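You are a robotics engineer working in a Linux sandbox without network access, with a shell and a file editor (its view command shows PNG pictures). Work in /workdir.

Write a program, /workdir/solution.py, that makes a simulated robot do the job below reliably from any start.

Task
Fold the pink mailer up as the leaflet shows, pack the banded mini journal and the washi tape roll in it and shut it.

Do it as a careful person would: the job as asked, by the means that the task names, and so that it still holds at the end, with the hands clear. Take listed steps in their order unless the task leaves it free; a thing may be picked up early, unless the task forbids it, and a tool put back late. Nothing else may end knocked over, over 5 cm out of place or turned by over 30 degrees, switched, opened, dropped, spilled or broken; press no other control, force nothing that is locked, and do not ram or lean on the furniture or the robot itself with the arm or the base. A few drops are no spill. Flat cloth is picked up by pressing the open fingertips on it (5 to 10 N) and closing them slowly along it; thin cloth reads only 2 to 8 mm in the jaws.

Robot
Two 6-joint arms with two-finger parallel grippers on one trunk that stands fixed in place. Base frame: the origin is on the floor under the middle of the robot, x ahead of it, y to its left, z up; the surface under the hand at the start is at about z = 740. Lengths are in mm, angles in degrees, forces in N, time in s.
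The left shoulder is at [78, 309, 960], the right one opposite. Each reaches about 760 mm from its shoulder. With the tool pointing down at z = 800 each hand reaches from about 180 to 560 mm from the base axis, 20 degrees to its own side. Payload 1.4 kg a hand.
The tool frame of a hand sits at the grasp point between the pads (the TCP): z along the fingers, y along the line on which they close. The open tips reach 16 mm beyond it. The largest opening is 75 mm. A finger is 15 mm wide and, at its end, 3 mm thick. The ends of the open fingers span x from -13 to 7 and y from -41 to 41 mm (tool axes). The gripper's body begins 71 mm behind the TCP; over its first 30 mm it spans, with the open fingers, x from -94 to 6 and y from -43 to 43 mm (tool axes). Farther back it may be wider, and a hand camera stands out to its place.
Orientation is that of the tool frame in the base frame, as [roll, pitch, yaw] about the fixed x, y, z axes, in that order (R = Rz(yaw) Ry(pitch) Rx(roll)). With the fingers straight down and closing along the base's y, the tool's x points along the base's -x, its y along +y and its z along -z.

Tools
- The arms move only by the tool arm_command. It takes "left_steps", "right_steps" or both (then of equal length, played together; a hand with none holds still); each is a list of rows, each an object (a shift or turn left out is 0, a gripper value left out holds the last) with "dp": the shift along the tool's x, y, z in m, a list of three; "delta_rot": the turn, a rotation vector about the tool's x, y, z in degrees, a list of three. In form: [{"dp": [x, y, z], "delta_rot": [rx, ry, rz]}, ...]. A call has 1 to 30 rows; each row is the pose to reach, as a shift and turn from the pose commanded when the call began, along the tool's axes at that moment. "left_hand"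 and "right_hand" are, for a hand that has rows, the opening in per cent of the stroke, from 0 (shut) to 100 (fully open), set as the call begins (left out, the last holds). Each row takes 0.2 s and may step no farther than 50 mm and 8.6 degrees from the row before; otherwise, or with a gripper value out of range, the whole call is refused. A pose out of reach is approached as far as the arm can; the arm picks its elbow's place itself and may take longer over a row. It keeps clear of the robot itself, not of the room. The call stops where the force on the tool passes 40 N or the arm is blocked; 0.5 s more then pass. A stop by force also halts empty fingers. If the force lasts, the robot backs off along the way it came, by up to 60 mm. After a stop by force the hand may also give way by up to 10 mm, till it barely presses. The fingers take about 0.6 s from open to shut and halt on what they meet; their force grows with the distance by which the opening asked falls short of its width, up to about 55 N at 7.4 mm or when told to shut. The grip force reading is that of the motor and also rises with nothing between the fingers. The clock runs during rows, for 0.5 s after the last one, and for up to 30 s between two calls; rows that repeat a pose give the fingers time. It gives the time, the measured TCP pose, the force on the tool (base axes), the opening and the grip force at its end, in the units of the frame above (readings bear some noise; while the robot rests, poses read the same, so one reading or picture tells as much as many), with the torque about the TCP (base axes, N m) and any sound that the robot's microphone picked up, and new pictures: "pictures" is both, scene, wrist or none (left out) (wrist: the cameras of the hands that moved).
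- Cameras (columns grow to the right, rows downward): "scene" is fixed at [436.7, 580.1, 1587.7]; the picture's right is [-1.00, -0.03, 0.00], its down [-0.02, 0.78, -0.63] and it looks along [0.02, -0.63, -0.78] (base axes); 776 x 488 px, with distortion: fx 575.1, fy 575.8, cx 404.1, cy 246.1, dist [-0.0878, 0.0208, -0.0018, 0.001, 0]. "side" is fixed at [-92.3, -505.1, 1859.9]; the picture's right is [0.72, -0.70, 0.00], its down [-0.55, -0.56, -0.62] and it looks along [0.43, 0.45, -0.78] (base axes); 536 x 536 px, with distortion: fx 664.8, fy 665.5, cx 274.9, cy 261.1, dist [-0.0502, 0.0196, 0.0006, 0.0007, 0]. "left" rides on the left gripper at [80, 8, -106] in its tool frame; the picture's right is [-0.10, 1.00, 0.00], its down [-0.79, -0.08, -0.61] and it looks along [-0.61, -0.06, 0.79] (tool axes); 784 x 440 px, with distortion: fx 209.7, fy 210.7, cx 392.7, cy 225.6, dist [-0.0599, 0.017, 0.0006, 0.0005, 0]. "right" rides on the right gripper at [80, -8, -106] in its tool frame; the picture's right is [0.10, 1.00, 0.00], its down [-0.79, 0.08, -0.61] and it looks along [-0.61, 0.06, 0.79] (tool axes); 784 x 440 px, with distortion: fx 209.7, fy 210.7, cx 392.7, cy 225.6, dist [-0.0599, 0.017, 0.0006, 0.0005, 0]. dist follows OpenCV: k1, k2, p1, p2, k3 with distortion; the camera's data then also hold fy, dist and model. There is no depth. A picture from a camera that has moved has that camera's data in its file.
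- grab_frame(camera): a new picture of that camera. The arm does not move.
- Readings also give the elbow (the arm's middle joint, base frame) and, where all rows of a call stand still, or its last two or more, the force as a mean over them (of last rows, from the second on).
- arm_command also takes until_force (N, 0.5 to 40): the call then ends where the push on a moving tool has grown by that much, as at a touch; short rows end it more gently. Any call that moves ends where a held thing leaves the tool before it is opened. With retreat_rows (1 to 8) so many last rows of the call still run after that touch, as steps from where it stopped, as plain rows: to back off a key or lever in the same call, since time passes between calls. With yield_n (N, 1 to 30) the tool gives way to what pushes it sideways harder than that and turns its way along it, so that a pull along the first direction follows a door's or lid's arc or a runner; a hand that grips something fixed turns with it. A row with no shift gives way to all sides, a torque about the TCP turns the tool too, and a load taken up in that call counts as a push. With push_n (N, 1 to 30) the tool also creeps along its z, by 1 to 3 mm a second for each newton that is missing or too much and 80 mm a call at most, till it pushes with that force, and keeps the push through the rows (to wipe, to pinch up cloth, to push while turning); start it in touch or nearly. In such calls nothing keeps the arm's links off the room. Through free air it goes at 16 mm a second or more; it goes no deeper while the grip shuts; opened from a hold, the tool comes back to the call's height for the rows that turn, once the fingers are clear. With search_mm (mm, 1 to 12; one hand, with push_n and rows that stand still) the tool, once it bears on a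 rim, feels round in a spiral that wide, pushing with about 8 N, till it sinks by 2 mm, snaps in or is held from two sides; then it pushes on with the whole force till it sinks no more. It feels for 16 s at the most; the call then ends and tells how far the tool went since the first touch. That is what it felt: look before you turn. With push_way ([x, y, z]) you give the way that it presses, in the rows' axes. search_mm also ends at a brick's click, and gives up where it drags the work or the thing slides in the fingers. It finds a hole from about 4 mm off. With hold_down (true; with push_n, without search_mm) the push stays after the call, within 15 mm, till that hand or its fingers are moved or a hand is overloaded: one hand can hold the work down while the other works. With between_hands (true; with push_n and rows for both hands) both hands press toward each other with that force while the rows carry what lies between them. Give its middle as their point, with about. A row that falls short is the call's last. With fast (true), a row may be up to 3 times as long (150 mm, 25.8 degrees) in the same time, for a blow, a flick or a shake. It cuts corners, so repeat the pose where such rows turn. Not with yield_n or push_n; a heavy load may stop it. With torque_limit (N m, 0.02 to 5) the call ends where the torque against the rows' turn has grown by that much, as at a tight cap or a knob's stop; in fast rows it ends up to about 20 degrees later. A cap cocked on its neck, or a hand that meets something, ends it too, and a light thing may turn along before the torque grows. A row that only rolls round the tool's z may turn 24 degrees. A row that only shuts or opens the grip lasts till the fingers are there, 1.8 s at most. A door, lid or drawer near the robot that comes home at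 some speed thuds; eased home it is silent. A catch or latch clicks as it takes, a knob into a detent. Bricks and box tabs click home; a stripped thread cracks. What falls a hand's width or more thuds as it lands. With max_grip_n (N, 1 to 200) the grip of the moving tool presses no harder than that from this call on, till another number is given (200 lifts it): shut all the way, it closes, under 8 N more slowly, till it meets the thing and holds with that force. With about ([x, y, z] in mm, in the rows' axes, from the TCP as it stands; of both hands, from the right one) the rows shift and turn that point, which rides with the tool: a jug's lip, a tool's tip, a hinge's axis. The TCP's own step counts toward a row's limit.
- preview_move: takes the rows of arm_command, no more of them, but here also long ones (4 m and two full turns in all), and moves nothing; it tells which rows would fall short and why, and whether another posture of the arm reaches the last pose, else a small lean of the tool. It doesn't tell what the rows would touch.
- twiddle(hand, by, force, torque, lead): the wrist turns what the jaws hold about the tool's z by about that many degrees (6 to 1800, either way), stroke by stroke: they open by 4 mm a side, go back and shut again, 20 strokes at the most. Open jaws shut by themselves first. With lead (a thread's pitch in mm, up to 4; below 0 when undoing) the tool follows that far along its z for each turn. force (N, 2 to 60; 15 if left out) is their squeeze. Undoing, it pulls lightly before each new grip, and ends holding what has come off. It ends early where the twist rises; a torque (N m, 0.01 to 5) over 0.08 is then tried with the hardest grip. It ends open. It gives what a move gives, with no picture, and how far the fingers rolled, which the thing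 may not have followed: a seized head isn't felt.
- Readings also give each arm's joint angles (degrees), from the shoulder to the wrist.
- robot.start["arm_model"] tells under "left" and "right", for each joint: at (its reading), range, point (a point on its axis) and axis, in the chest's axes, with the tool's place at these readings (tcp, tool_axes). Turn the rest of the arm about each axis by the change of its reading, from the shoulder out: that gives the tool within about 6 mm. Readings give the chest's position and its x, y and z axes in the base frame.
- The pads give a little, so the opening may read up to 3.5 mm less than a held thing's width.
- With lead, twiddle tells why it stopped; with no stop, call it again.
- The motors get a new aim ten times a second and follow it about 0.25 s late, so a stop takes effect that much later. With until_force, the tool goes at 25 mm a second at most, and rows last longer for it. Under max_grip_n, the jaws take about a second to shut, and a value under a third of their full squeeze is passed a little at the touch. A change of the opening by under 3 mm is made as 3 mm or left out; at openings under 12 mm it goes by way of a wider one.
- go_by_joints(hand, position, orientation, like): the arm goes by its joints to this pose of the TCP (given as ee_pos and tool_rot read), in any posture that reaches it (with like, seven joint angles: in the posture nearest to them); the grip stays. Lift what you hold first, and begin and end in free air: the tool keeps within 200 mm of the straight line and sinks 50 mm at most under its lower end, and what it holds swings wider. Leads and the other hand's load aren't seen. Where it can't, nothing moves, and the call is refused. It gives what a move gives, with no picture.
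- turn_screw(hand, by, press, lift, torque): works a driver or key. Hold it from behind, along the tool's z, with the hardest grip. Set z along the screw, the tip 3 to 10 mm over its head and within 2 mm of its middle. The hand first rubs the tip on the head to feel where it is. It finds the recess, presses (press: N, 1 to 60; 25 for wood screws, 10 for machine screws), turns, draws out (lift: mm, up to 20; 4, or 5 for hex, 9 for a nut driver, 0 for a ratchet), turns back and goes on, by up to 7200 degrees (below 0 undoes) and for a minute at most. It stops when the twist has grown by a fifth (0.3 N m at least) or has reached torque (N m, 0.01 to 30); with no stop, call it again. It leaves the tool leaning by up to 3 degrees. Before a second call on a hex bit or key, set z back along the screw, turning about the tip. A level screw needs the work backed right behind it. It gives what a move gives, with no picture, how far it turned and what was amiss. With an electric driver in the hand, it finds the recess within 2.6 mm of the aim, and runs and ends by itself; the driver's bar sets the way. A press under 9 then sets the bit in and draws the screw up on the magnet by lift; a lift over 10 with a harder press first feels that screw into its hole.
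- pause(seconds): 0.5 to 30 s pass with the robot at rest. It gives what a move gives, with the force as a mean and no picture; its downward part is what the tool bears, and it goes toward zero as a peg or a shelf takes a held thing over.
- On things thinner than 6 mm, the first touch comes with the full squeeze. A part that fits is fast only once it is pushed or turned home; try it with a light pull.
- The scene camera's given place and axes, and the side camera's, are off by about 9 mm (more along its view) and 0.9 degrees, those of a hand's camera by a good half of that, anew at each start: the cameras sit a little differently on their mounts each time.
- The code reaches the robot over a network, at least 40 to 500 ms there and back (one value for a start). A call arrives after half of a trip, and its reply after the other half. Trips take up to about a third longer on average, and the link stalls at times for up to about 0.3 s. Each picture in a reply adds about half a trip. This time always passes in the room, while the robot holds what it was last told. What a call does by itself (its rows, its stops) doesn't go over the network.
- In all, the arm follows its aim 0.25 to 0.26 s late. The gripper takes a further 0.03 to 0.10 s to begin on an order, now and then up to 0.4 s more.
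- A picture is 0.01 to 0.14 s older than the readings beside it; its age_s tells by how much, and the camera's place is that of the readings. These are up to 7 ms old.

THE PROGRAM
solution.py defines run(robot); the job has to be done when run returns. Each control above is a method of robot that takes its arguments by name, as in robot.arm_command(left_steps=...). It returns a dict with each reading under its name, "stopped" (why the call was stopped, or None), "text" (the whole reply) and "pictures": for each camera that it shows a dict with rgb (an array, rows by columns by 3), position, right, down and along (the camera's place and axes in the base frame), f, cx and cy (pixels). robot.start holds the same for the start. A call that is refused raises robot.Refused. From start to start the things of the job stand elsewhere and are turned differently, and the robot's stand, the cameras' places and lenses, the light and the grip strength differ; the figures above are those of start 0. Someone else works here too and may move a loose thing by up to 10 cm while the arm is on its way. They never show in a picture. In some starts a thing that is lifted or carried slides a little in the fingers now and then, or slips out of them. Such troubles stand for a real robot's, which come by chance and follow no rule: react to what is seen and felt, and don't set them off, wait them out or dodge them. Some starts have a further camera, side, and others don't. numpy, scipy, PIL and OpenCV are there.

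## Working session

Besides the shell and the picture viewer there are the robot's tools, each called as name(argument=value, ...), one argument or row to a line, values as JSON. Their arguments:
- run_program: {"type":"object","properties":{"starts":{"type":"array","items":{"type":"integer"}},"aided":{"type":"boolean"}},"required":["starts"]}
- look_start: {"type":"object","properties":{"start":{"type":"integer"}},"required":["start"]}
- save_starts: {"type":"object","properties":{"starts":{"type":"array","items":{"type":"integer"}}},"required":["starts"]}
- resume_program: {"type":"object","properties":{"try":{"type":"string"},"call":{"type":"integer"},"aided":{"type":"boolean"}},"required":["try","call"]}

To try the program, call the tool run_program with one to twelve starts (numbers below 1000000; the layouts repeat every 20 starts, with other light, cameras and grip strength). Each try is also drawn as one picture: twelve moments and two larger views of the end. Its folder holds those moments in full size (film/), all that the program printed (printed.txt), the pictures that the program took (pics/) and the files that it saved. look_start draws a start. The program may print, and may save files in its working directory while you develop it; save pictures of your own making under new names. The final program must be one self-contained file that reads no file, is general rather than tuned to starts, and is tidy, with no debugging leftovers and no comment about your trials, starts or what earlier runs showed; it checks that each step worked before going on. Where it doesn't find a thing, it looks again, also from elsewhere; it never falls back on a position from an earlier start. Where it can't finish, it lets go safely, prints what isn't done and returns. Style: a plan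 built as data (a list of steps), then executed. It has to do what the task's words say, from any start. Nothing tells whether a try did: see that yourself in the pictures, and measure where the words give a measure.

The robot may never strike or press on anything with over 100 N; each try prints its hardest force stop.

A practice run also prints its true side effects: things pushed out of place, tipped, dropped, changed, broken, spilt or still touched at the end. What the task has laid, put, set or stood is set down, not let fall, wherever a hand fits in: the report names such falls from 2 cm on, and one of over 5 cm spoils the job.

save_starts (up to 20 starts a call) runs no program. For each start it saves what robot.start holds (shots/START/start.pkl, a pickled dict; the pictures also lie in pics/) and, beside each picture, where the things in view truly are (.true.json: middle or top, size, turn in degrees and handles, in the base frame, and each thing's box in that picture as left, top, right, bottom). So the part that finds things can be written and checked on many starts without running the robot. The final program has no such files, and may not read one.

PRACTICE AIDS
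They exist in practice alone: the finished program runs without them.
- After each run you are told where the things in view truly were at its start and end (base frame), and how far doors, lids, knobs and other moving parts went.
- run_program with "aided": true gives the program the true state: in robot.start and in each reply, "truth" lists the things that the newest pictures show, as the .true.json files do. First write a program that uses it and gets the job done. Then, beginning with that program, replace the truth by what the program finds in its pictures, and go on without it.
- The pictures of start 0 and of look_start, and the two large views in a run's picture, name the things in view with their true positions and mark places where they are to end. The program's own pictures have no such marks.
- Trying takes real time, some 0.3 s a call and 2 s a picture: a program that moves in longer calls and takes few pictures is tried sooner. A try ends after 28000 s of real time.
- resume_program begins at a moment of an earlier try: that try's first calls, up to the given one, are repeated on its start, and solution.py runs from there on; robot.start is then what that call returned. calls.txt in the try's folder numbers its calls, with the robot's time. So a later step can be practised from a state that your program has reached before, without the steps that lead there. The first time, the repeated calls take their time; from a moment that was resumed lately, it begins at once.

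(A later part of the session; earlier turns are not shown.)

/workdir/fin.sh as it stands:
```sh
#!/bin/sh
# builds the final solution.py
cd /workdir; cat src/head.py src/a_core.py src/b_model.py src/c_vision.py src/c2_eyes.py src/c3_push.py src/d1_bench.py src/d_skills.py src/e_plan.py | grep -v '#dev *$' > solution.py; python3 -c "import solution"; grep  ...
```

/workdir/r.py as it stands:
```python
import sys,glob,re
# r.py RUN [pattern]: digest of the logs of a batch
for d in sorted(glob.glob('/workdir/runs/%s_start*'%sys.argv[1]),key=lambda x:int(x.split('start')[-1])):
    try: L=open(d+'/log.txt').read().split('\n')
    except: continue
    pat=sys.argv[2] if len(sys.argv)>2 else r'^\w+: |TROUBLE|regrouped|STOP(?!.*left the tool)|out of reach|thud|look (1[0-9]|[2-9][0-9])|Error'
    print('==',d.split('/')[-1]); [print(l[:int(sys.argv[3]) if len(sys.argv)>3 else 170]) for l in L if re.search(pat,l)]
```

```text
truly, parts that move: pink mailer back wall turns from 90 (shut) to 0 (open) degrees: -0 at the start, -1.5 to 91.3 on the way, 91.2 at the end; pink mailer right inner wall turns from 90 (shut) to 0 (open) degrees: -0 at the start, -0 to 112.3 on the way, 90.1 at the end; pink mailer right wall top turns from 90 (shut) to 0 (open) degrees: -0 at the start, -0 to 93.8 on the way, 89.2 at the end; pink mailer right back ear turns from 90 (shut) to 0 (open) degrees: 0 at the start, -18.9 to 143.4 on the way, 89.4 at the end; pink mailer front wall turns from 90 (shut) to 0 (open) degrees: 0 at the start, 0 to 143.1 on the way, 89.3 at the end; pink mailer right outer wall turns from 90 (shut) to 0 (open) degrees: -0 at the start, -0 to 90.4 on the way, 89.5 at the end; pink mailer left back ear turns from 90 (shut) to 0 (open) degrees: 0 at the start, -20.5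 to 143.7 on the way, 89.5 at the end; pink mailer lid turns from 90 (shut) to 0 (open) degrees: -0 at the start, -11.4 to 91.5 on the way, 91.5 at the end
done [] 0 cheats 2 clicks 1117s

start 96: the program ran to its end; ended at 1135 s after 747 calls; force stops 0; side effects: none; picture: runs/150_start96/film.png
truly, at the start (base frame, mm): pink mailer middle [428.0, 204.0, 742.0], turned -94.0 degrees; banded mini journal middle [411.0, -140.0, 752.0], turned -138.0 degrees; pink mailer inside top [432.0, 203.0, 743.0], turned -94.0 degrees; washi tape roll middle [353.0, -65.0, 752.0], turned 38.0 degrees; pink mailer front wall middle [348.0, 209.0, 742.0], turned to 0.0 degrees (shut 90.0, open 0.0); pink mailer left front ear middle [355.0, 316.0, 742.0], turned to -0.0 degrees (shut 90.0, open 0.0); pink mailer left outer wall middle [435.0, 321.0, 742.0], turned to -0.0 degrees (shut 90.0, open 0.0); pink mailer right front ear middle [342.0, 101.0, 742.0], turned to -0.0 degrees (shut 90.0, open 0.0); pink mailer left wall top middle [437.0, 353.0, 742.0], turned to 0.0 degrees (shut 90.0, open 0.0); pink mailer left inner wall middle [439.0, 385.0, 742.0], turned to 0.0 degrees (shut 90.0, open 0.0); pink mailer right outer wall middle [420.0, 86.0, 742.0], turned to -0.0 degrees (shut 90.0, open 0.0); pink mailer back wall middle [508.0, 198.0, 742.0], turned to -0.0 degrees (shut 90.0, open 0.0); pink mailer left back ear middle [513.0, 306.0, 742.0], turned to 0.0 degrees (shut 90.0, open 0.0); pink mailer right wall top middle [418.0, 54.0, 742.0], turned to 0.0 degrees (shut 90.0, open 0.0); pink mailer right back ear middle [500.0, 91.0, 742.0], turned to -0.0 degrees (shut 90.0, open 0.0); pink mailer right inner wall middle [416.0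, 23.0, 742.0], turned to 0.0 degrees (shut 90.0, open 0.0)
truly, at the end (base frame, mm): pink mailer lid middle [401.0, 89.0, 797.0], turned to 91.5 degrees (shut 90.0, open 0.0); pink mailer right wall top middle [401.0, 4.0, 799.0], turned to 90.6 degrees (shut 90.0, open 0.0); pink mailer front wall middle [348.0, 89.0, 770.0], turned to 89.3 degrees (shut 90.0, open 0.0); pink mailer tuck flap middle [351.0, 89.0, 769.0], turned to 88.1 degrees (shut 90.0, open 0.0); pink mailer right lid wing middle [402.0, 13.0, 776.0], turned to 90.3 degrees (shut 90.0, open 0.0); pink mailer right front ear middle [372.0, 4.0, 769.0], turned to 89.4 degrees (shut 90.0, open 0.0); pink mailer right inner wall middle [401.0, 8.0, 771.0], turned to 88.7 degrees (shut 90.0, open 0.0); pink mailer right outer wall middle [401.0, 1.0, 771.0], turned to 89.5 degrees (shut 90.0, open 0.0); pink mailer back wall middle [451.0, 90.0, 771.0], turned to 91.2 degrees (shut 90.0, open 0.0); pink mailer left wall top middle [400.0, 175.0, 799.0], turned to 94.1 degrees (shut 90.0, open 0.0); pink mailer left lid wing middle [401.0, 167.0, 776.0], turned to 88.9 degrees (shut 90.0, open 0.0); pink mailer left inner wall middle [400.0, 171.0, 771.0], turned to 85.1 degrees (shut 90.0, open 0.0); pink mailer left outer wall middle [399.0, 178.0, 771.0], turned to 89.5 degrees (shut 90.0, open 0.0); order board middle [386.0, -109.0, 742.0], turned -142.0 degrees; mailer leaflet middle [787.0, 221.0, 873.0], turned -85.0 degrees
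truly, parts that move: pink mailer front wall turns from 90 (shut) to 0 (open) degrees: 0 at the start, 0 to 142.6 on the way, 89.3 at the end; pink mailer left front ear turns from 90 (shut) to 0 (open) degrees: -0 at the start, -18.1 to 142.8 on the way, 89.4 at the end; pink mailer left outer wall turns from 90 (shut) to 0 (open) degrees: -0 at the start, -4.9 to 90.4 on the way, 89.5 at the end; pink mailer right front ear turns from 90 (shut) to 0 (open) degrees: -0 at the start, -15.7 to 138.7 on the way, 89.4 at the end; pink mailer left wall top turns from 90 (shut) to 0 (open) degrees: 0 at the start, 0 to 98.9 on the way, 94.1 at the end; pink mailer left inner wall turns from 90 (shut) to 0 (open) degrees: 0 at the start, 0 to 112.2 on the way, 85.1 at the end; pink mailer right outer wall turns from 90 (shut) to 0 (open) degrees: -0 at the start, -0 to 90.4 on the way, 89.5 at the end; pink mailer back wall turns from 90 (shut) to 0 (open) degrees: -0 at the start, -1.6 to 91.3 on the way, 91.2 at the end
done [] 0 cheats 2 clicks 1048s

start 97: the program ran to its end; ended at 1313 s after 748 calls; force stops 0; side effects: none; picture: runs/150_start97/film.png
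truly, at the start (base frame, mm): pink mailer middle [381.0, 169.0, 741.0], turned -66.0 degrees; banded mini journal middle [385.0, -198.0, 752.0], turned -177.0 degrees; pink mailer inside top [385.0, 171.0, 743.0], turned -66.0 degrees; washi tape roll middle [386.0, -103.0, 752.0], turned -1.0 degrees; order board middle [385.0, -158.0, 742.0], turned 179.0 degrees; pink mailer right front ear middle [351.0, 39.0, 741.0], turned to -0.0 degrees (shut 90.0, open 0.0); pink mailer front wall middle [307.0, 137.0, 741.0], turned to 0.0 degrees (shut 90.0, open 0.0); pink mailer right inner wall middle [453.0, 3.0, 741.0], turned to -0.0 degrees (shut 90.0, open 0.0); pink mailer left front ear middle [265.0, 236.0, 741.0], turned to -0.0 degrees (shut 90.0, open 0.0); pink mailer right wall top middle [441.0, 32.0, 741.0], turned to -0.0 degrees (shut 90.0, open 0.0); pink mailer right outer wall middle [428.0, 62.0, 741.0], turned to -0.0 degrees (shut 90.0, open 0.0); pink mailer left outer wall middle [334.0, 277.0, 741.0], turned to -0.0 degrees (shut 90.0, open 0.0); pink mailer left wall top middle [321.0, 307.0, 741.0], turned to -0.0 degrees (shut 90.0, open 0.0); pink mailer left inner wall middle [308.0, 336.0, 741.0], turned to -0.0 degrees (shut 90.0, open 0.0); pink mailer back wall middle [455.0, 202.0, 741.0], turned to -0.0 degrees (shut 90.0, open 0.0); pink mailer left back ear middle [410.0, 299.0, 741.0], turned to 0.0 degrees (shut 90.0, open 0.0)
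truly, at the end (base frame, mm): pink mailer middle [406.0, 93.0, 741.0], turned -87.0 degrees; pink mailer lid middle [407.0, 93.0, 797.0], turned to 91.5 degrees (shut 90.0, open 0.0); pink mailer right wall top middle [411.0, 8.0, 799.0], turned to 91.0 degrees (shut 90.0, open 0.0); pink mailer front wall middle [355.0, 90.0, 770.0], turned to 89.3 degrees (shut 90.0, open 0.0); pink mailer tuck flap middle [358.0, 90.0, 769.0], turned to 88.1 degrees (shut 90.0, open 0.0); pink mailer right lid wing middle [412.0, 16.0, 776.0], turned to 92.0 degrees (shut 90.0, open 0.0); pink mailer right front ear middle [382.0, 6.0, 769.0], turned to 89.4 degrees (shut 90.0, open 0.0); pink mailer right inner wall middle [411.0, 11.0, 771.0], turned to 88.3 degrees (shut 90.0, open 0.0); pink mailer right outer wall middle [411.0, 4.0, 771.0], turned to 89.5 degrees (shut 90.0, open 0.0); pink mailer back wall middle [457.0, 96.0, 771.0], turned to 91.2 degrees (shut 90.0, open 0.0); pink mailer left wall top middle [401.0, 178.0, 799.0], turned to 93.9 degrees (shut 90.0, open 0.0); pink mailer left lid wing middle [403.0, 170.0, 776.0], turned to 89.2 degrees (shut 90.0, open 0.0); pink mailer left inner wall middle [402.0, 174.0, 771.0], turned to 85.4 degrees (shut 90.0, open 0.0); pink mailer left outer wall middle [401.0, 181.0, 771.0], turned to 89.5 degrees (shut 90.0, open 0.0); order board middle [385.0, -158.0, 742.0], turned 179.0 degrees
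truly, parts that move: pink mailer right front ear turns from 90 (shut) to 0 (open) degrees: -0 at the start, -15.8 to 139.6 on the way, 89.4 at the end; pink mailer front wall turns from 90 (shut) to 0 (open) degrees: 0 at the start, -0.9 to 142.7 on the way, 89.3 at the end; pink mailer right inner wall turns from 90 (shut) to 0 (open) degrees: -0 at the start, -0 to 112.4 on the way, 88.3 at the end; pink mailer left front ear turns from 90 (shut) to 0 (open) degrees: -0 at the start, -18.2 to 141.4 on the way, 89.4 at the end; pink mailer right wall top turns from 90 (shut) to 0 (open) degrees: -0 at the start, -0 to 95.9 on the way, 91 at the end; pink mailer right outer wall turns from 90 (shut) to 0 (open) degrees: -0 at the start, -0 to 90.4 on the way, 89.5 at the end; pink mailer left outer wall turns from 90 (shut) to 0 (open) degrees: -0 at the start, -3.5 to 90.4 on the way, 89.5 at the end; pink mailer left wall top turns from 90 (shut) to 0 (open) degrees: -0 at the start, -0 to 99.1 on the way, 93.9 at the end
done [] 0 cheats 2 clicks 1124s

start 98: the program ran to its end; ended at 1180 s after 719 calls; force stops 0; side effects: none; picture: runs/150_start98/film.png
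truly, at the start (base frame, mm): pink mailer middle [335.0, 160.0, 741.0], turned -117.0 degrees; banded mini journal middle [419.0, -138.0, 752.0], turned 116.0 degrees; pink mailer inside top [338.0, 158.0, 743.0], turned -117.0 degrees; washi tape roll middle [507.0, -102.0, 752.0], turned -68.0 degrees; pink mailer front wall middle [264.0, 196.0, 741.0], turned to 0.0 degrees (shut 90.0, open 0.0); pink mailer right outer wall middle [281.0, 55.0, 741.0], turned to -0.0 degrees (shut 90.0, open 0.0); pink mailer right front ear middle [215.0, 100.0, 741.0], turned to -0.0 degrees (shut 90.0, open 0.0); pink mailer back wall middle [407.0, 122.0, 741.0], turned to -0.0 degrees (shut 90.0, open 0.0); pink mailer right wall top middle [266.0, 26.0, 741.0], turned to -0.0 degrees (shut 90.0, open 0.0); pink mailer right back ear middle [356.0, 28.0, 741.0], turned to 0.0 degrees (shut 90.0, open 0.0); pink mailer right inner wall middle [252.0, -2.0, 741.0], turned to -0.0 degrees (shut 90.0, open 0.0); pink mailer left front ear middle [314.0, 291.0, 741.0], turned to -0.0 degrees (shut 90.0, open 0.0); pink mailer left outer wall middle [389.0, 264.0, 741.0], turned to -0.0 degrees (shut 90.0, open 0.0); order board middle [456.0, -123.0, 742.0], turned 112.0 degrees; pink mailer right lid wing middle [432.0, -1.0, 741.0], turned to 0.0 degrees (shut 90.0, open 0.0); pink mailer left back ear middle [454.0, 219.0, 741.0], turned to 0.0 degrees (shut 90.0, open 0.0)
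truly, at the end (base frame, mm): pink mailer middle [402.0, 87.0, 741.0], turned -90.0 degrees; pink mailer lid middle [403.0, 87.0, 797.0], turned to 91.5 degrees (shut 90.0, open 0.0); pink mailer right wall top middle [402.0, 1.0, 799.0], turned to 92.1 degrees (shut 90.0, open 0.0); pink mailer front wall middle [350.0, 87.0, 770.0], turned to 89.3 degrees (shut 90.0, open 0.0); pink mailer tuck flap middle [353.0, 87.0, 769.0], turned to 88.1 degrees (shut 90.0, open 0.0); pink mailer right lid wing middle [403.0, 11.0, 776.0], turned to 93.4 degrees (shut 90.0, open 0.0); pink mailer right front ear middle [373.0, 1.0, 769.0], turned to 89.4 degrees (shut 90.0, open 0.0); pink mailer right inner wall middle [402.0, 5.0, 771.0], turned to 87.2 degrees (shut 90.0, open 0.0); pink mailer right outer wall middle [402.0, -2.0, 771.0], turned to 89.5 degrees (shut 90.0, open 0.0); pink mailer back wall middle [453.0, 87.0, 771.0], turned to 91.2 degrees (shut 90.0, open 0.0); pink mailer left wall top middle [402.0, 172.0, 799.0], turned to 94.4 degrees (shut 90.0, open 0.0); pink mailer left lid wing middle [403.0, 164.0, 776.0], turned to 88.9 degrees (shut 90.0, open 0.0); pink mailer left inner wall middle [402.0, 168.0, 771.0], turned to 84.9 degrees (shut 90.0, open 0.0); pink mailer left outer wall middle [402.0, 175.0, 771.0], turned to 89.5 degrees (shut 90.0, open 0.0); order board middle [456.0, -125.0, 742.0], turned 111.0 degrees; mailer leaflet middle [730.0, 219.0, 873.0], turned -73.0 degrees
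truly, parts that move: pink mailer front wall turns from 90 (shut) to 0 (open) degrees: 0 at the start, 0 to 143.1 on the way, 89.3 at the end; pink mailer right outer wall turns from 90 (shut) to 0 (open) degrees: -0 at the start, -0.3 to 90.4 on the way, 89.5 at the end; pink mailer right front ear turns from 90 (shut) to 0 (open) degrees: -0 at the start, -16.3 to 140.9 on the way, 89.4 at the end; pink mailer back wall turns from 90 (shut) to 0 (open) degrees: -0 at the start, -0.7 to 91.3 on the way, 91.2 at the end; pink mailer right wall top turns from 90 (shut) to 0 (open) degrees: -0 at the start, -0 to 94 on the way, 92.1 at the end; pink mailer right back ear turns from 90 (shut) to 0 (open) degrees: 0 at the start, -19.1 to 145.1 on the way, 89.4 at the end; pink mailer right inner wall turns from 90 (shut) to 0 (open) degrees: -0 at the start, -0 to 111.6 on the way, 87.2 at the end; pink mailer left front ear turns from 90 (shut) to 0 (open) degrees: -0 at the start, -19.2 to 141.6 on the way, 89.4 at the end
done [] 0 cheats 2 clicks 1072s

start 72: the program ran to its end; ended at 1101 s after 752 calls; force stops 0; side effects: none; picture: runs/150_start72/film.png
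truly, at the start (base frame, mm): pink mailer middle [401.0, 212.0, 741.0], turned -120.0 degrees; banded mini journal middle [343.0, -159.0, 752.0], turned 146.0 degrees; pink mailer inside top [404.0, 210.0, 743.0], turned -120.0 degrees; washi tape roll middle [400.0, -84.0, 752.0], turned -38.0 degrees; pink mailer front wall middle [331.0, 252.0, 741.0], turned to 0.0 degrees (shut 90.0, open 0.0); pink mailer right front ear middle [279.0, 158.0, 741.0], turned to -0.0 degrees (shut 90.0, open 0.0); pink mailer right outer wall middle [342.0, 110.0, 741.0], turned to -0.0 degrees (shut 90.0, open 0.0); pink mailer right wall top middle [326.0, 82.0, 741.0], turned to -0.0 degrees (shut 90.0, open 0.0); pink mailer back wall middle [471.0, 171.0, 741.0], turned to -0.0 degrees (shut 90.0, open 0.0); pink mailer left front ear middle [386.0, 344.0, 741.0], turned to -0.0 degrees (shut 90.0, open 0.0); pink mailer right back ear middle [415.0, 79.0, 741.0], turned to 0.0 degrees (shut 90.0, open 0.0); pink mailer left outer wall middle [460.0, 313.0, 741.0], turned to -0.0 degrees (shut 90.0, open 0.0); pink mailer right inner wall middle [310.0, 55.0, 741.0], turned to -0.0 degrees (shut 90.0, open 0.0); pink mailer left wall top middle [476.0, 341.0, 741.0], turned to -0.0 degrees (shut 90.0, open 0.0); pink mailer left back ear middle [523.0, 265.0, 741.0], turned to 0.0 degrees (shut 90.0, open 0.0); pink mailer lid middle [539.0, 132.0, 741.0], turned to -0.0 degrees (shut 90.0, open 0.0)
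truly, at the end (base frame, mm): pink mailer middle [403.0, 85.0, 741.0], turned -91.0 degrees; pink mailer lid middle [403.0, 85.0, 797.0], turned to 91.5 degrees (shut 90.0, open 0.0); pink mailer right wall top middle [402.0, 0.0, 799.0], turned to 92.0 degrees (shut 90.0, open 0.0); pink mailer front wall middle [351.0, 86.0, 770.0], turned to 89.3 degrees (shut 90.0, open 0.0); pink mailer tuck flap middle [354.0, 86.0, 769.0], turned to 88.1 degrees (shut 90.0, open 0.0); pink mailer right lid wing middle [403.0, 9.0, 776.0], turned to 92.5 degrees (shut 90.0, open 0.0); pink mailer right front ear middle [373.0, 0.0, 769.0], turned to 89.4 degrees (shut 90.0, open 0.0); pink mailer right inner wall middle [402.0, 4.0, 771.0], turned to 87.3 degrees (shut 90.0, open 0.0); pink mailer right outer wall middle [402.0, -4.0, 771.0], turned to 89.5 degrees (shut 90.0, open 0.0); pink mailer back wall middle [454.0, 85.0, 771.0], turned to 91.2 degrees (shut 90.0, open 0.0); pink mailer left wall top middle [404.0, 170.0, 799.0], turned to 93.8 degrees (shut 90.0, open 0.0); pink mailer left lid wing middle [405.0, 162.0, 776.0], turned to 89.0 degrees (shut 90.0, open 0.0); pink mailer left inner wall middle [404.0, 166.0, 771.0], turned to 85.5 degrees (shut 90.0, open 0.0); pink mailer left outer wall middle [404.0, 174.0, 771.0], turned to 89.5 degrees (shut 90.0, open 0.0); order board middle [367.0, -127.0, 742.0], turned 142.0 degrees; mailer leaflet middle [787.0, 250.0, 873.0], turned -96.0 degrees
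truly, parts that move: pink mailer front wall turns from 90 (shut) to 0 (open) degrees: 0 at the start, 0 to 143.4 on the way, 89.3 at the end; pink mailer right front ear turns from 90 (shut) to 0 (open) degrees: -0 at the start, -17.7 to 136.9 on the way, 89.4 at the end; pink mailer right outer wall turns from 90 (shut) to 0 (open) degrees: -0 at the start, -0.2 to 90.4 on the way, 89.5 at the end; pink mailer right wall top turns from 90 (shut) to 0 (open) degrees: -0 at the start, -0 to 93.9 on the way, 92 at the end; pink mailer back wall turns from 90 (shut) to 0 (open) degrees: -0 at the start, -2.1 to 91.3 on the way, 91.2 at the end; pink mailer left front ear turns from 90 (shut) to 0 (open) degrees: -0 at the start, -19.9 to 143.7 on the way, 89.4 at the end; pink mailer right back ear turns from 90 (shut) to 0 (open) degrees: 0 at the start, -17.8 to 145.1 on the way, 89.4 at the end; pink mailer left outer wall turns from 90 (shut) to 0 (open) degrees: -0 at the start, -5.9 to 90.4 on the way, 89.5 at the end
done [] 0 cheats 2 clicks 1000s

start 23: the program ran to its end; ended at 1113 s after 742 calls; force stops 0; side effects: none; picture: runs/150_start23/film.png
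truly, at the start (base frame, mm): pink mailer middle [379.0, -17.0, 741.0], turned -102.0 degrees; banded mini journal middle [346.0, -327.0, 752.0], turned 100.0 degrees; pink mailer inside top [383.0, -18.0, 743.0], turned -102.0 degrees; washi tape roll middle [440.0, -317.0, 752.0], turned -84.0 degrees; pink mailer front wall middle [301.0, -1.0, 741.0], turned to 0.0 degrees (shut 90.0, open 0.0); pink mailer left front ear middle [324.0, 104.0, 741.0], turned to -0.0 degrees (shut 90.0, open 0.0); pink mailer right front ear middle [280.0, -106.0, 741.0], turned to -0.0 degrees (shut 90.0, open 0.0); pink mailer left outer wall middle [403.0, 98.0, 741.0], turned to -0.0 degrees (shut 90.0, open 0.0); pink mailer right outer wall middle [355.0, -132.0, 741.0], turned to -0.0 degrees (shut 90.0, open 0.0); pink mailer left wall top middle [410.0, 130.0, 741.0], turned to -0.0 degrees (shut 90.0, open 0.0); pink mailer back wall middle [458.0, -34.0, 741.0], turned to -0.0 degrees (shut 90.0, open 0.0); pink mailer right wall top middle [348.0, -164.0, 741.0], turned to -0.0 degrees (shut 90.0, open 0.0); pink mailer left inner wall middle [417.0, 160.0, 741.0], turned to -0.0 degrees (shut 90.0, open 0.0); pink mailer left back ear middle [479.0, 72.0, 741.0], turned to 0.0 degrees (shut 90.0, open 0.0); order board middle [386.0, -323.0, 742.0], turned 96.0 degrees; pink mailer right inner wall middle [342.0, -195.0, 741.0], turned to -0.0 degrees (shut 90.0, open 0.0)
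truly, at the end (base frame, mm): pink mailer middle [395.0, 87.0, 741.0], turned -91.0 degrees; pink mailer lid middle [396.0, 87.0, 797.0], turned to 91.5 degrees (shut 90.0, open 0.0); pink mailer right wall top middle [393.0, 2.0, 799.0], turned to 93.3 degrees (shut 90.0, open 0.0); pink mailer front wall middle [343.0, 88.0, 770.0], turned to 89.2 degrees (shut 90.0, open 0.0); pink mailer tuck flap middle [346.0, 88.0, 769.0], turned to 88.1 degrees (shut 90.0, open 0.0); pink mailer right lid wing middle [395.0, 11.0, 776.0], turned to 93.1 degrees (shut 90.0, open 0.0); pink mailer right front ear middle [364.0, 2.0, 769.0], turned to 89.4 degrees (shut 90.0, open 0.0); pink mailer right inner wall middle [394.0, 5.0, 771.0], turned to 85.9 degrees (shut 90.0, open 0.0); pink mailer right outer wall middle [393.0, -2.0, 771.0], turned to 89.5 degrees (shut 90.0, open 0.0); pink mailer left wall top middle [397.0, 172.0, 799.0], turned to 94.3 degrees (shut 90.0, open 0.0); pink mailer back wall middle [446.0, 86.0, 771.0], turned to 91.2 degrees (shut 90.0, open 0.0); pink mailer left lid wing middle [398.0, 164.0, 776.0], turned to 88.9 degrees (shut 90.0, open 0.0); pink mailer left inner wall middle [397.0, 168.0, 771.0], turned to 85.0 degrees (shut 90.0, open 0.0); pink mailer left outer wall middle [397.0, 175.0, 771.0], turned to 89.5 degrees (shut 90.0, open 0.0); order board middle [386.0, -323.0, 742.0], turned 96.0 degrees; mailer leaflet middle [786.0, 46.0, 873.0], turned -96.0 degrees
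truly, parts that move: pink mailer front wall turns from 90 (shut) to 0 (open) degrees: 0 at the start, 0 to 142.9 on the way, 89.2 at the end; pink mailer left front ear turns from 90 (shut) to 0 (open) degrees: -0 at the start, -18.8 to 143.7 on the way, 89.4 at the end; pink mailer right front ear turns from 90 (shut) to 0 (open) degrees: -0 at the start, -16.5 to 135.7 on the way, 89.4 at the end; pink mailer left outer wall turns from 90 (shut) to 0 (open) degrees: -0 at the start, -2.7 to 90.4 on the way, 89.5 at the end; pink mailer right outer wall turns from 90 (shut) to 0 (open) degrees: -0 at the start, -0 to 90.4 on the way, 89.5 at the end; pink mailer left wall top turns from 90 (shut) to 0 (open) degrees: -0 at the start, -0 to 99.3 on the way, 94.3 at the end; pink mailer back wall turns from 90 (shut) to 0 (open) degrees: -0 at the start, -0.2 to 91.3 on the way, 91.2 at the end; pink mailer right wall top turns from 90 (shut) to 0 (open) degrees: -0 at the start, -0 to 94.8 on the way, 93.3 at the end
done [] 0 cheats 2 clicks 1058s

start 20: the program ran to its end; ended at 1272 s after 723 calls; force stops 0; side effects: none; picture: runs/150_start20/film.png
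truly, at the start (base frame, mm): pink mailer middle [390.0, 70.0, 741.0], turned -108.0 degrees; banded mini journal middle [508.0, -229.0, 752.0], turned -5.0 degrees; pink mailer inside top [394.0, 69.0, 743.0], turned -108.0 degrees; washi tape roll middle [495.0, -323.0, 752.0], turned 171.0 degrees; pink mailer front wall middle [314.0, 95.0, 741.0], turned to 0.0 degrees (shut 90.0, open 0.0); pink mailer right front ear middle [281.0, -7.0, 741.0], turned to -0.0 degrees (shut 90.0, open 0.0); pink mailer right outer wall middle [353.0, -42.0, 741.0], turned to -0.0 degrees (shut 90.0, open 0.0); pink mailer left front ear middle [349.0, 197.0, 741.0], turned to -0.0 degrees (shut 90.0, open 0.0); pink mailer right wall top middle [343.0, -72.0, 741.0], turned to -0.0 degrees (shut 90.0, open 0.0); pink mailer right inner wall middle [333.0, -102.0, 741.0], turned to -0.0 degrees (shut 90.0, open 0.0); pink mailer left outer wall middle [427.0, 181.0, 741.0], turned to -0.0 degrees (shut 90.0, open 0.0); pink mailer back wall middle [467.0, 45.0, 741.0], turned to -0.0 degrees (shut 90.0, open 0.0); pink mailer right back ear middle [431.0, -57.0, 741.0], turned to 0.0 degrees (shut 90.0, open 0.0); pink mailer left wall top middle [437.0, 212.0, 741.0], turned to -0.0 degrees (shut 90.0, open 0.0); pink mailer left back ear middle [499.0, 147.0, 741.0], turned to 0.0 degrees (shut 90.0, open 0.0); pink mailer left inner wall middle [447.0, 242.0, 741.0], turned to -0.0 degrees (shut 90.0, open 0.0)
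truly, at the end (base frame, mm): pink mailer lid middle [403.0, 91.0, 797.0], turned to 91.5 degrees (shut 90.0, open 0.0); pink mailer right wall top middle [403.0, 6.0, 800.0], turned to 86.8 degrees (shut 90.0, open 0.0); pink mailer front wall middle [350.0, 90.0, 770.0], turned to 89.3 degrees (shut 90.0, open 0.0); pink mailer tuck flap middle [353.0, 90.0, 769.0], turned to 88.1 degrees (shut 90.0, open 0.0); pink mailer right lid wing middle [404.0, 15.0, 776.0], turned to 92.6 degrees (shut 90.0, open 0.0); pink mailer right front ear middle [374.0, 6.0, 769.0], turned to 89.4 degrees (shut 90.0, open 0.0); pink mailer right inner wall middle [403.0, 10.0, 772.0], turned to 92.5 degrees (shut 90.0, open 0.0); pink mailer right outer wall middle [403.0, 2.0, 771.0], turned to 89.5 degrees (shut 90.0, open 0.0); pink mailer back wall middle [453.0, 92.0, 771.0], turned to 91.2 degrees (shut 90.0, open 0.0); pink mailer left wall top middle [401.0, 176.0, 799.0], turned to 94.5 degrees (shut 90.0, open 0.0); pink mailer left lid wing middle [402.0, 168.0, 776.0], turned to 89.0 degrees (shut 90.0, open 0.0); pink mailer left inner wall middle [401.0, 172.0, 771.0], turned to 84.8 degrees (shut 90.0, open 0.0); pink mailer left outer wall middle [401.0, 180.0, 771.0], turned to 89.5 degrees (shut 90.0, open 0.0); order board middle [503.0, -269.0, 742.0], turned -8.0 degrees; mailer leaflet middle [802.0, 107.0, 873.0], turned -103.0 degrees
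truly, parts that move: pink mailer front wall turns from 90 (shut) to 0 (open) degrees: 0 at the start, 0 to 142.9 on the way, 89.3 at the end; pink mailer right front ear turns from 90 (shut) to 0 (open) degrees: -0 at the start, -15.9 to 137.5 on the way, 89.4 at the end; pink mailer right outer wall turns from 90 (shut) to 0 (open) degrees: -0 at the start, -0.3 to 90.4 on the way, 89.5 at the end; pink mailer left front ear turns from 90 (shut) to 0 (open) degrees: -0 at the start, -18.6 to 142.7 on the way, 89.4 at the end; pink mailer right wall top turns from 90 (shut) to 0 (open) degrees: -0 at the start, -0 to 94.2 on the way, 86.8 at the end; pink mailer right inner wall turns from 90 (shut) to 0 (open) degrees: -0 at the start, -0 to 111.2 on the way, 92.5 at the end; pink mailer left outer wall turns from 90 (shut) to 0 (open) degrees: -0 at the start, -5.8 to 90.4 on the way, 89.5 at the end; pink mailer back wall turns from 90 (shut) to 0 (open) degrees: -0 at the start, -0.6 to 143.9 on the way, 91.2 at the end
done [] 0 cheats 2 clicks 1084s

start 80: the program ran to its end; ended at 1080 s after 735 calls; force stops 0; side effects: none; picture: runs/150_start80/film.png
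truly, at the start (base frame, mm): pink mailer middle [390.0, 70.0, 741.0], turned -108.0 degrees; banded mini journal middle [508.0, -229.0, 752.0], turned -5.0 degrees; pink mailer inside top [394.0, 69.0, 743.0], turned -108.0 degrees; washi tape roll middle [495.0, -323.0, 752.0], turned 171.0 degrees; pink mailer front wall middle [314.0, 95.0, 741.0], turned to 0.0 degrees (shut 90.0, open 0.0); pink mailer right front ear middle [281.0, -7.0, 741.0], turned to -0.0 degrees (shut 90.0, open 0.0); pink mailer left front ear middle [349.0, 197.0, 741.0], turned to -0.0 degrees (shut 90.0, open 0.0); pink mailer right outer wall middle [353.0, -42.0, 741.0], turned to -0.0 degrees (shut 90.0, open 0.0); pink mailer right wall top middle [343.0, -72.0, 741.0], turned to -0.0 degrees (shut 90.0, open 0.0); pink mailer left outer wall middle [427.0, 181.0, 741.0], turned to -0.0 degrees (shut 90.0, open 0.0); pink mailer right inner wall middle [333.0, -102.0, 741.0], turned to -0.0 degrees (shut 90.0, open 0.0); pink mailer back wall middle [467.0, 45.0, 741.0], turned to -0.0 degrees (shut 90.0, open 0.0); pink mailer right back ear middle [431.0, -57.0, 741.0], turned to 0.0 degrees (shut 90.0, open 0.0); pink mailer left wall top middle [437.0, 212.0, 741.0], turned to -0.0 degrees (shut 90.0, open 0.0); pink mailer left back ear middle [499.0, 147.0, 741.0], turned to 0.0 degrees (shut 90.0, open 0.0); pink mailer left inner wall middle [447.0, 242.0, 741.0], turned to -0.0 degrees (shut 90.0, open 0.0)
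truly, at the end (base frame, mm): pink mailer middle [402.0, 93.0, 741.0], turned -91.0 degrees; pink mailer lid middle [403.0, 93.0, 797.0], turned to 91.5 degrees (shut 90.0, open 0.0); pink mailer right wall top middle [400.0, 8.0, 799.0], turned to 93.0 degrees (shut 90.0, open 0.0); pink mailer front wall middle [351.0, 95.0, 770.0], turned to 89.3 degrees (shut 90.0, open 0.0); pink mailer tuck flap middle [354.0, 95.0, 769.0], turned to 88.1 degrees (shut 90.0, open 0.0); pink mailer right lid wing middle [402.0, 18.0, 776.0], turned to 93.8 degrees (shut 90.0, open 0.0); pink mailer right front ear middle [371.0, 9.0, 769.0], turned to 89.4 degrees (shut 90.0, open 0.0); pink mailer right inner wall middle [400.0, 12.0, 771.0], turned to 86.2 degrees (shut 90.0, open 0.0); pink mailer right outer wall middle [400.0, 5.0, 771.0], turned to 89.5 degrees (shut 90.0, open 0.0); pink mailer back wall middle [453.0, 92.0, 771.0], turned to 91.2 degrees (shut 90.0, open 0.0); pink mailer left wall top middle [405.0, 178.0, 799.0], turned to 94.5 degrees (shut 90.0, open 0.0); pink mailer left lid wing middle [405.0, 171.0, 776.0], turned to 88.9 degrees (shut 90.0, open 0.0); pink mailer left inner wall middle [404.0, 175.0, 771.0], turned to 84.7 degrees (shut 90.0, open 0.0); pink mailer left outer wall middle [405.0, 182.0, 771.0], turned to 89.5 degrees (shut 90.0, open 0.0); order board middle [503.0, -269.0, 742.0], turned -8.0 degrees; mailer leaflet middle [802.0, 107.0, 873.0], turned -103.0 degrees
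truly, parts that move: pink mailer front wall turns from 90 (shut) to 0 (open) degrees: 0 at the start, 0 to 143 on the way, 89.3 at the end; pink mailer right front ear turns from 90 (shut) to 0 (open) degrees: -0 at the start, -16.4 to 140.1 on the way, 89.4 at the end; pink mailer left front ear turns from 90 (shut) to 0 (open) degrees: -0 at the start, -18.9 to 143.7 on the way, 89.4 at the end; pink mailer right outer wall turns from 90 (shut) to 0 (open) degrees: -0 at the start, -0 to 90.4 on the way, 89.5 at the end; pink mailer right wall top turns from 90 (shut) to 0 (open) degrees: -0 at the start, -0 to 95 on the way, 93 at the end; pink mailer left outer wall turns from 90 (shut) to 0 (open) degrees: -0 at the start, -5.9 to 90.4 on the way, 89.5 at the end; pink mailer right inner wall turns from 90 (shut) to 0 (open) degrees: -0 at the start, -0 to 111.6 on the way, 86.2 at the end; pink mailer back wall turns from 90 (shut) to 0 (open) degrees: -0 at the start, -1.1 to 91.3 on the way, 91.2 at the end
done [] 0 cheats 2 clicks 1002s

start 82: the program ran to its end; ended at 1278 s after 771 calls; force stops 0; side effects: none; picture: runs/150_start82/film.png
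truly, at the start (base frame, mm): pink mailer middle [291.0, 130.0, 741.0], turned -55.0 degrees; banded mini journal middle [221.0, -142.0, 752.0], turned 58.0 degrees; pink mailer inside top [295.0, 133.0, 743.0], turned -55.0 degrees; washi tape roll middle [298.0, -198.0, 752.0], turned -126.0 degrees; pink mailer back wall middle [357.0, 177.0, 741.0], turned to -0.0 degrees (shut 90.0, open 0.0); pink mailer front wall middle [226.0, 84.0, 741.0], turned to 0.0 degrees (shut 90.0, open 0.0); pink mailer right outer wall middle [359.0, 34.0, 741.0], turned to -0.0 degrees (shut 90.0, open 0.0); pink mailer right back ear middle [418.0, 88.0, 741.0], turned to 0.0 degrees (shut 90.0, open 0.0); pink mailer left outer wall middle [224.0, 226.0, 741.0], turned to -0.0 degrees (shut 90.0, open 0.0); pink mailer left back ear middle [294.0, 264.0, 741.0], turned to 0.0 degrees (shut 90.0, open 0.0); pink mailer right front ear middle [289.0, -3.0, 741.0], turned to -0.0 degrees (shut 90.0, open 0.0); pink mailer right wall top middle [378.0, 8.0, 741.0], turned to -0.0 degrees (shut 90.0, open 0.0); pink mailer left front ear middle [165.0, 172.0, 741.0], turned to -0.0 degrees (shut 90.0, open 0.0); pink mailer lid middle [422.0, 222.0, 741.0], turned to -0.0 degrees (shut 90.0, open 0.0); pink mailer left wall top middle [205.0, 253.0, 741.0], turned to -0.0 degrees (shut 90.0, open 0.0); order board middle [254.0, -165.0, 742.0], turned 54.0 degrees
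truly, at the end (base frame, mm): pink mailer lid middle [401.0, 90.0, 797.0], turned to 91.5 degrees (shut 90.0, open 0.0); pink mailer right wall top middle [401.0, 4.0, 800.0], turned to 86.3 degrees (shut 90.0, open 0.0); pink mailer front wall middle [348.0, 89.0, 770.0], turned to 89.3 degrees (shut 90.0, open 0.0); pink mailer tuck flap middle [351.0, 89.0, 769.0], turned to 88.1 degrees (shut 90.0, open 0.0); pink mailer right lid wing middle [402.0, 13.0, 776.0], turned to 90.6 degrees (shut 90.0, open 0.0); pink mailer right front ear middle [372.0, 4.0, 769.0], turned to 89.4 degrees (shut 90.0, open 0.0); pink mailer right inner wall middle [401.0, 8.0, 772.0], turned to 93.0 degrees (shut 90.0, open 0.0); pink mailer right outer wall middle [401.0, 1.0, 771.0], turned to 89.5 degrees (shut 90.0, open 0.0); pink mailer left wall top middle [399.0, 175.0, 799.0], turned to 94.0 degrees (shut 90.0, open 0.0); pink mailer back wall middle [451.0, 90.0, 771.0], turned to 91.2 degrees (shut 90.0, open 0.0); pink mailer left lid wing middle [400.0, 167.0, 776.0], turned to 88.9 degrees (shut 90.0, open 0.0); pink mailer left inner wall middle [399.0, 171.0, 771.0], turned to 85.3 degrees (shut 90.0, open 0.0); pink mailer left outer wall middle [399.0, 178.0, 771.0], turned to 89.5 degrees (shut 90.0, open 0.0); order board middle [254.0, -165.0, 742.0], turned 54.0 degrees; mailer leaflet middle [669.0, 148.0, 873.0], turned -99.0 degrees
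truly, parts that move: pink mailer back wall turns from 90 (shut) to 0 (open) degrees: -0 at the start, -0.5 to 91.3 on the way, 91.2 at the end; pink mailer front wall turns from 90 (shut) to 0 (open) degrees: 0 at the start, 0 to 142.8 on the way, 89.3 at the end; pink mailer right outer wall turns from 90 (shut) to 0 (open) degrees: -0 at the start, -0.1 to 90.4 on the way, 89.5 at the end; pink mailer right back ear turns from 90 (shut) to 0 (open) degrees: 0 at the start, -18.1 to 145 on the way, 89.4 at the end; pink mailer left outer wall turns from 90 (shut) to 0 (open) degrees: -0 at the start, -4.2 to 90.4 on the way, 89.5 at the end; pink mailer left back ear turns from 90 (shut) to 0 (open) degrees: 0 at the start, -19.1 to 145.4 on the way, 90 at the end; pink mailer right front ear turns from 90 (shut) to 0 (open) degrees: -0 at the start, -16.3 to 140.2 on the way, 89.4 at the end; pink mailer right wall top turns from 90 (shut) to 0 (open) degrees: -0 at the start, -0 to 93.8 on the way, 86.3 at the end
done [] 0 cheats 2 clicks 1138s

start 89: the program ran to its end; ended at 1386 s after 766 calls; force stops 0; side effects: none; picture: runs/150_start89/film.png
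truly, at the start (base frame, mm): pink mailer middle [312.0, 171.0, 741.0], turned -74.0 degrees; banded mini journal middle [383.0, -154.0, 752.0], turned 143.0 degrees; pink mailer inside top [316.0, 172.0, 743.0], turned -74.0 degrees; washi tape roll middle [445.0, -81.0, 752.0], turned -41.0 degrees; order board middle [409.0, -123.0, 742.0], turned 139.0 degrees; pink mailer right inner wall middle [362.0, -3.0, 741.0], turned to -0.0 degrees (shut 90.0, open 0.0); pink mailer right wall top middle [353.0, 27.0, 741.0], turned to -0.0 degrees (shut 90.0, open 0.0); pink mailer back wall middle [390.0, 193.0, 741.0], turned to -0.0 degrees (shut 90.0, open 0.0); pink mailer left outer wall middle [280.0, 284.0, 741.0], turned to -0.0 degrees (shut 90.0, open 0.0); pink mailer left back ear middle [358.0, 296.0, 741.0], turned to 0.0 degrees (shut 90.0, open 0.0); pink mailer right front ear middle [265.0, 46.0, 741.0], turned to -0.0 degrees (shut 90.0, open 0.0); pink mailer right outer wall middle [344.0, 58.0, 741.0], turned to -0.0 degrees (shut 90.0, open 0.0); pink mailer left wall top middle [271.0, 315.0, 741.0], turned to -0.0 degrees (shut 90.0, open 0.0); pink mailer front wall middle [235.0, 149.0, 741.0], turned to 0.0 degrees (shut 90.0, open 0.0); pink mailer left front ear middle [206.0, 253.0, 741.0], turned to -0.0 degrees (shut 90.0, open 0.0); pink mailer lid middle [465.0, 215.0, 741.0], turned to -0.0 degrees (shut 90.0, open 0.0)
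truly, at the end (base frame, mm): pink mailer middle [396.0, 98.0, 741.0], turned -89.0 degrees; pink mailer lid middle [396.0, 98.0, 797.0], turned to 91.3 degrees (shut 90.0, open 0.0); pink mailer right wall top middle [398.0, 12.0, 799.0], turned to 92.4 degrees (shut 90.0, open 0.0); pink mailer front wall middle [344.0, 96.0, 770.0], turned to 89.3 degrees (shut 90.0, open 0.0); pink mailer tuck flap middle [347.0, 96.0, 770.0], turned to 88.2 degrees (shut 90.0, open 0.0); pink mailer right lid wing middle [399.0, 21.0, 776.0], turned to 92.0 degrees (shut 90.0, open 0.0); pink mailer right front ear middle [369.0, 12.0, 769.0], turned to 89.4 degrees (shut 90.0, open 0.0); pink mailer right inner wall middle [398.0, 16.0, 771.0], turned to 86.9 degrees (shut 90.0, open 0.0); pink mailer right outer wall middle [398.0, 9.0, 771.0], turned to 89.5 degrees (shut 90.0, open 0.0); pink mailer back wall middle [447.0, 99.0, 771.0], turned to 91.2 degrees (shut 90.0, open 0.0); pink mailer left wall top middle [394.0, 183.0, 799.0], turned to 94.8 degrees (shut 90.0, open 0.0); pink mailer left lid wing middle [395.0, 175.0, 776.0], turned to 88.9 degrees (shut 90.0, open 0.0); pink mailer left inner wall middle [394.0, 179.0, 771.0], turned to 84.5 degrees (shut 90.0, open 0.0); pink mailer left outer wall middle [394.0, 186.0, 771.0], turned to 89.5 degrees (shut 90.0, open 0.0); order board middle [409.0, -123.0, 742.0], turned 139.0 degrees; mailer leaflet middle [708.0, 285.0, 873.0], turned -82.0 degrees
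truly, parts that move: pink mailer right inner wall turns from 90 (shut) to 0 (open) degrees: -0 at the start, -0 to 112.1 on the way, 86.9 at the end; pink mailer right wall top turns from 90 (shut) to 0 (open) degrees: -0 at the start, -0 to 94.7 on the way, 92.4 at the end; pink mailer back wall turns from 90 (shut) to 0 (open) degrees: -0 at the start, -0.5 to 91.3 on the way, 91.2 at the end; pink mailer left outer wall turns from 90 (shut) to 0 (open) degrees: -0 at the start, -3.5 to 90.4 on the way, 89.5 at the end; pink mailer left back ear turns from 90 (shut) to 0 (open) degrees: 0 at the start, -20.5 to 146.2 on the way, 89.5 at the end; pink mailer right front ear turns from 90 (shut) to 0 (open) degrees: -0 at the start, -16.3 to 137.2 on the way, 89.4 at the end; pink mailer right outer wall turns from 90 (shut) to 0 (open) degrees: -0 at the start, -0 to 90.4 on the way, 89.5 at the end; pink mailer left wall top turns from 90 (shut) to 0 (open) degrees: -0 at the start, -0.1 to 99.3 on the way, 94.8 at the end
done [] 0 cheats 2 clicks 1153s
```

```bash
cd /workdir && python3 r.py 150 '^\w+: |JUMP|LOST|STOP(?!.*left the tool)|thud|settle miss|look (1[0-9]|[2-9][0-9])' 130 | head -70; mkdir -p src_ctx23a && cp src/* src_ctx23a/ && ./fin.sh
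```

```text
== 150_start20
== 150_start23
== 150_start72
  settle miss 5
== 150_start80
  714 look 14 flap lid=91(86) flap=88(83)  
== 150_start81
  366 look 10 li li=9(4)  
== 150_start82
  287 look 11 ri ri=23(8)  
== 150_start84
roll2: the left wall sprang back
== 150_start89
  104 look 12 ri rt~11(1) off [ 1  0 -2  0  0  0]  
  settle miss 4
== 150_start95
  settle miss 4
== 150_start96
== 150_start97
687 STOP ('stopped in row 2 (right hand): the arm was blocked (hand on something outside); the commanded pose is now the measured 
== 150_start98
  settle miss 5
  238 look 12 ri rt=4(8) ri=23(7)  
2255:            print('%s: %s' % (waiting[0].title, trouble))
2266:    print('Not done: ' + '; '.join(step.title for step in undone) if undone else 'The mailer is folded, packed and shut.')
2266 solution.py
```

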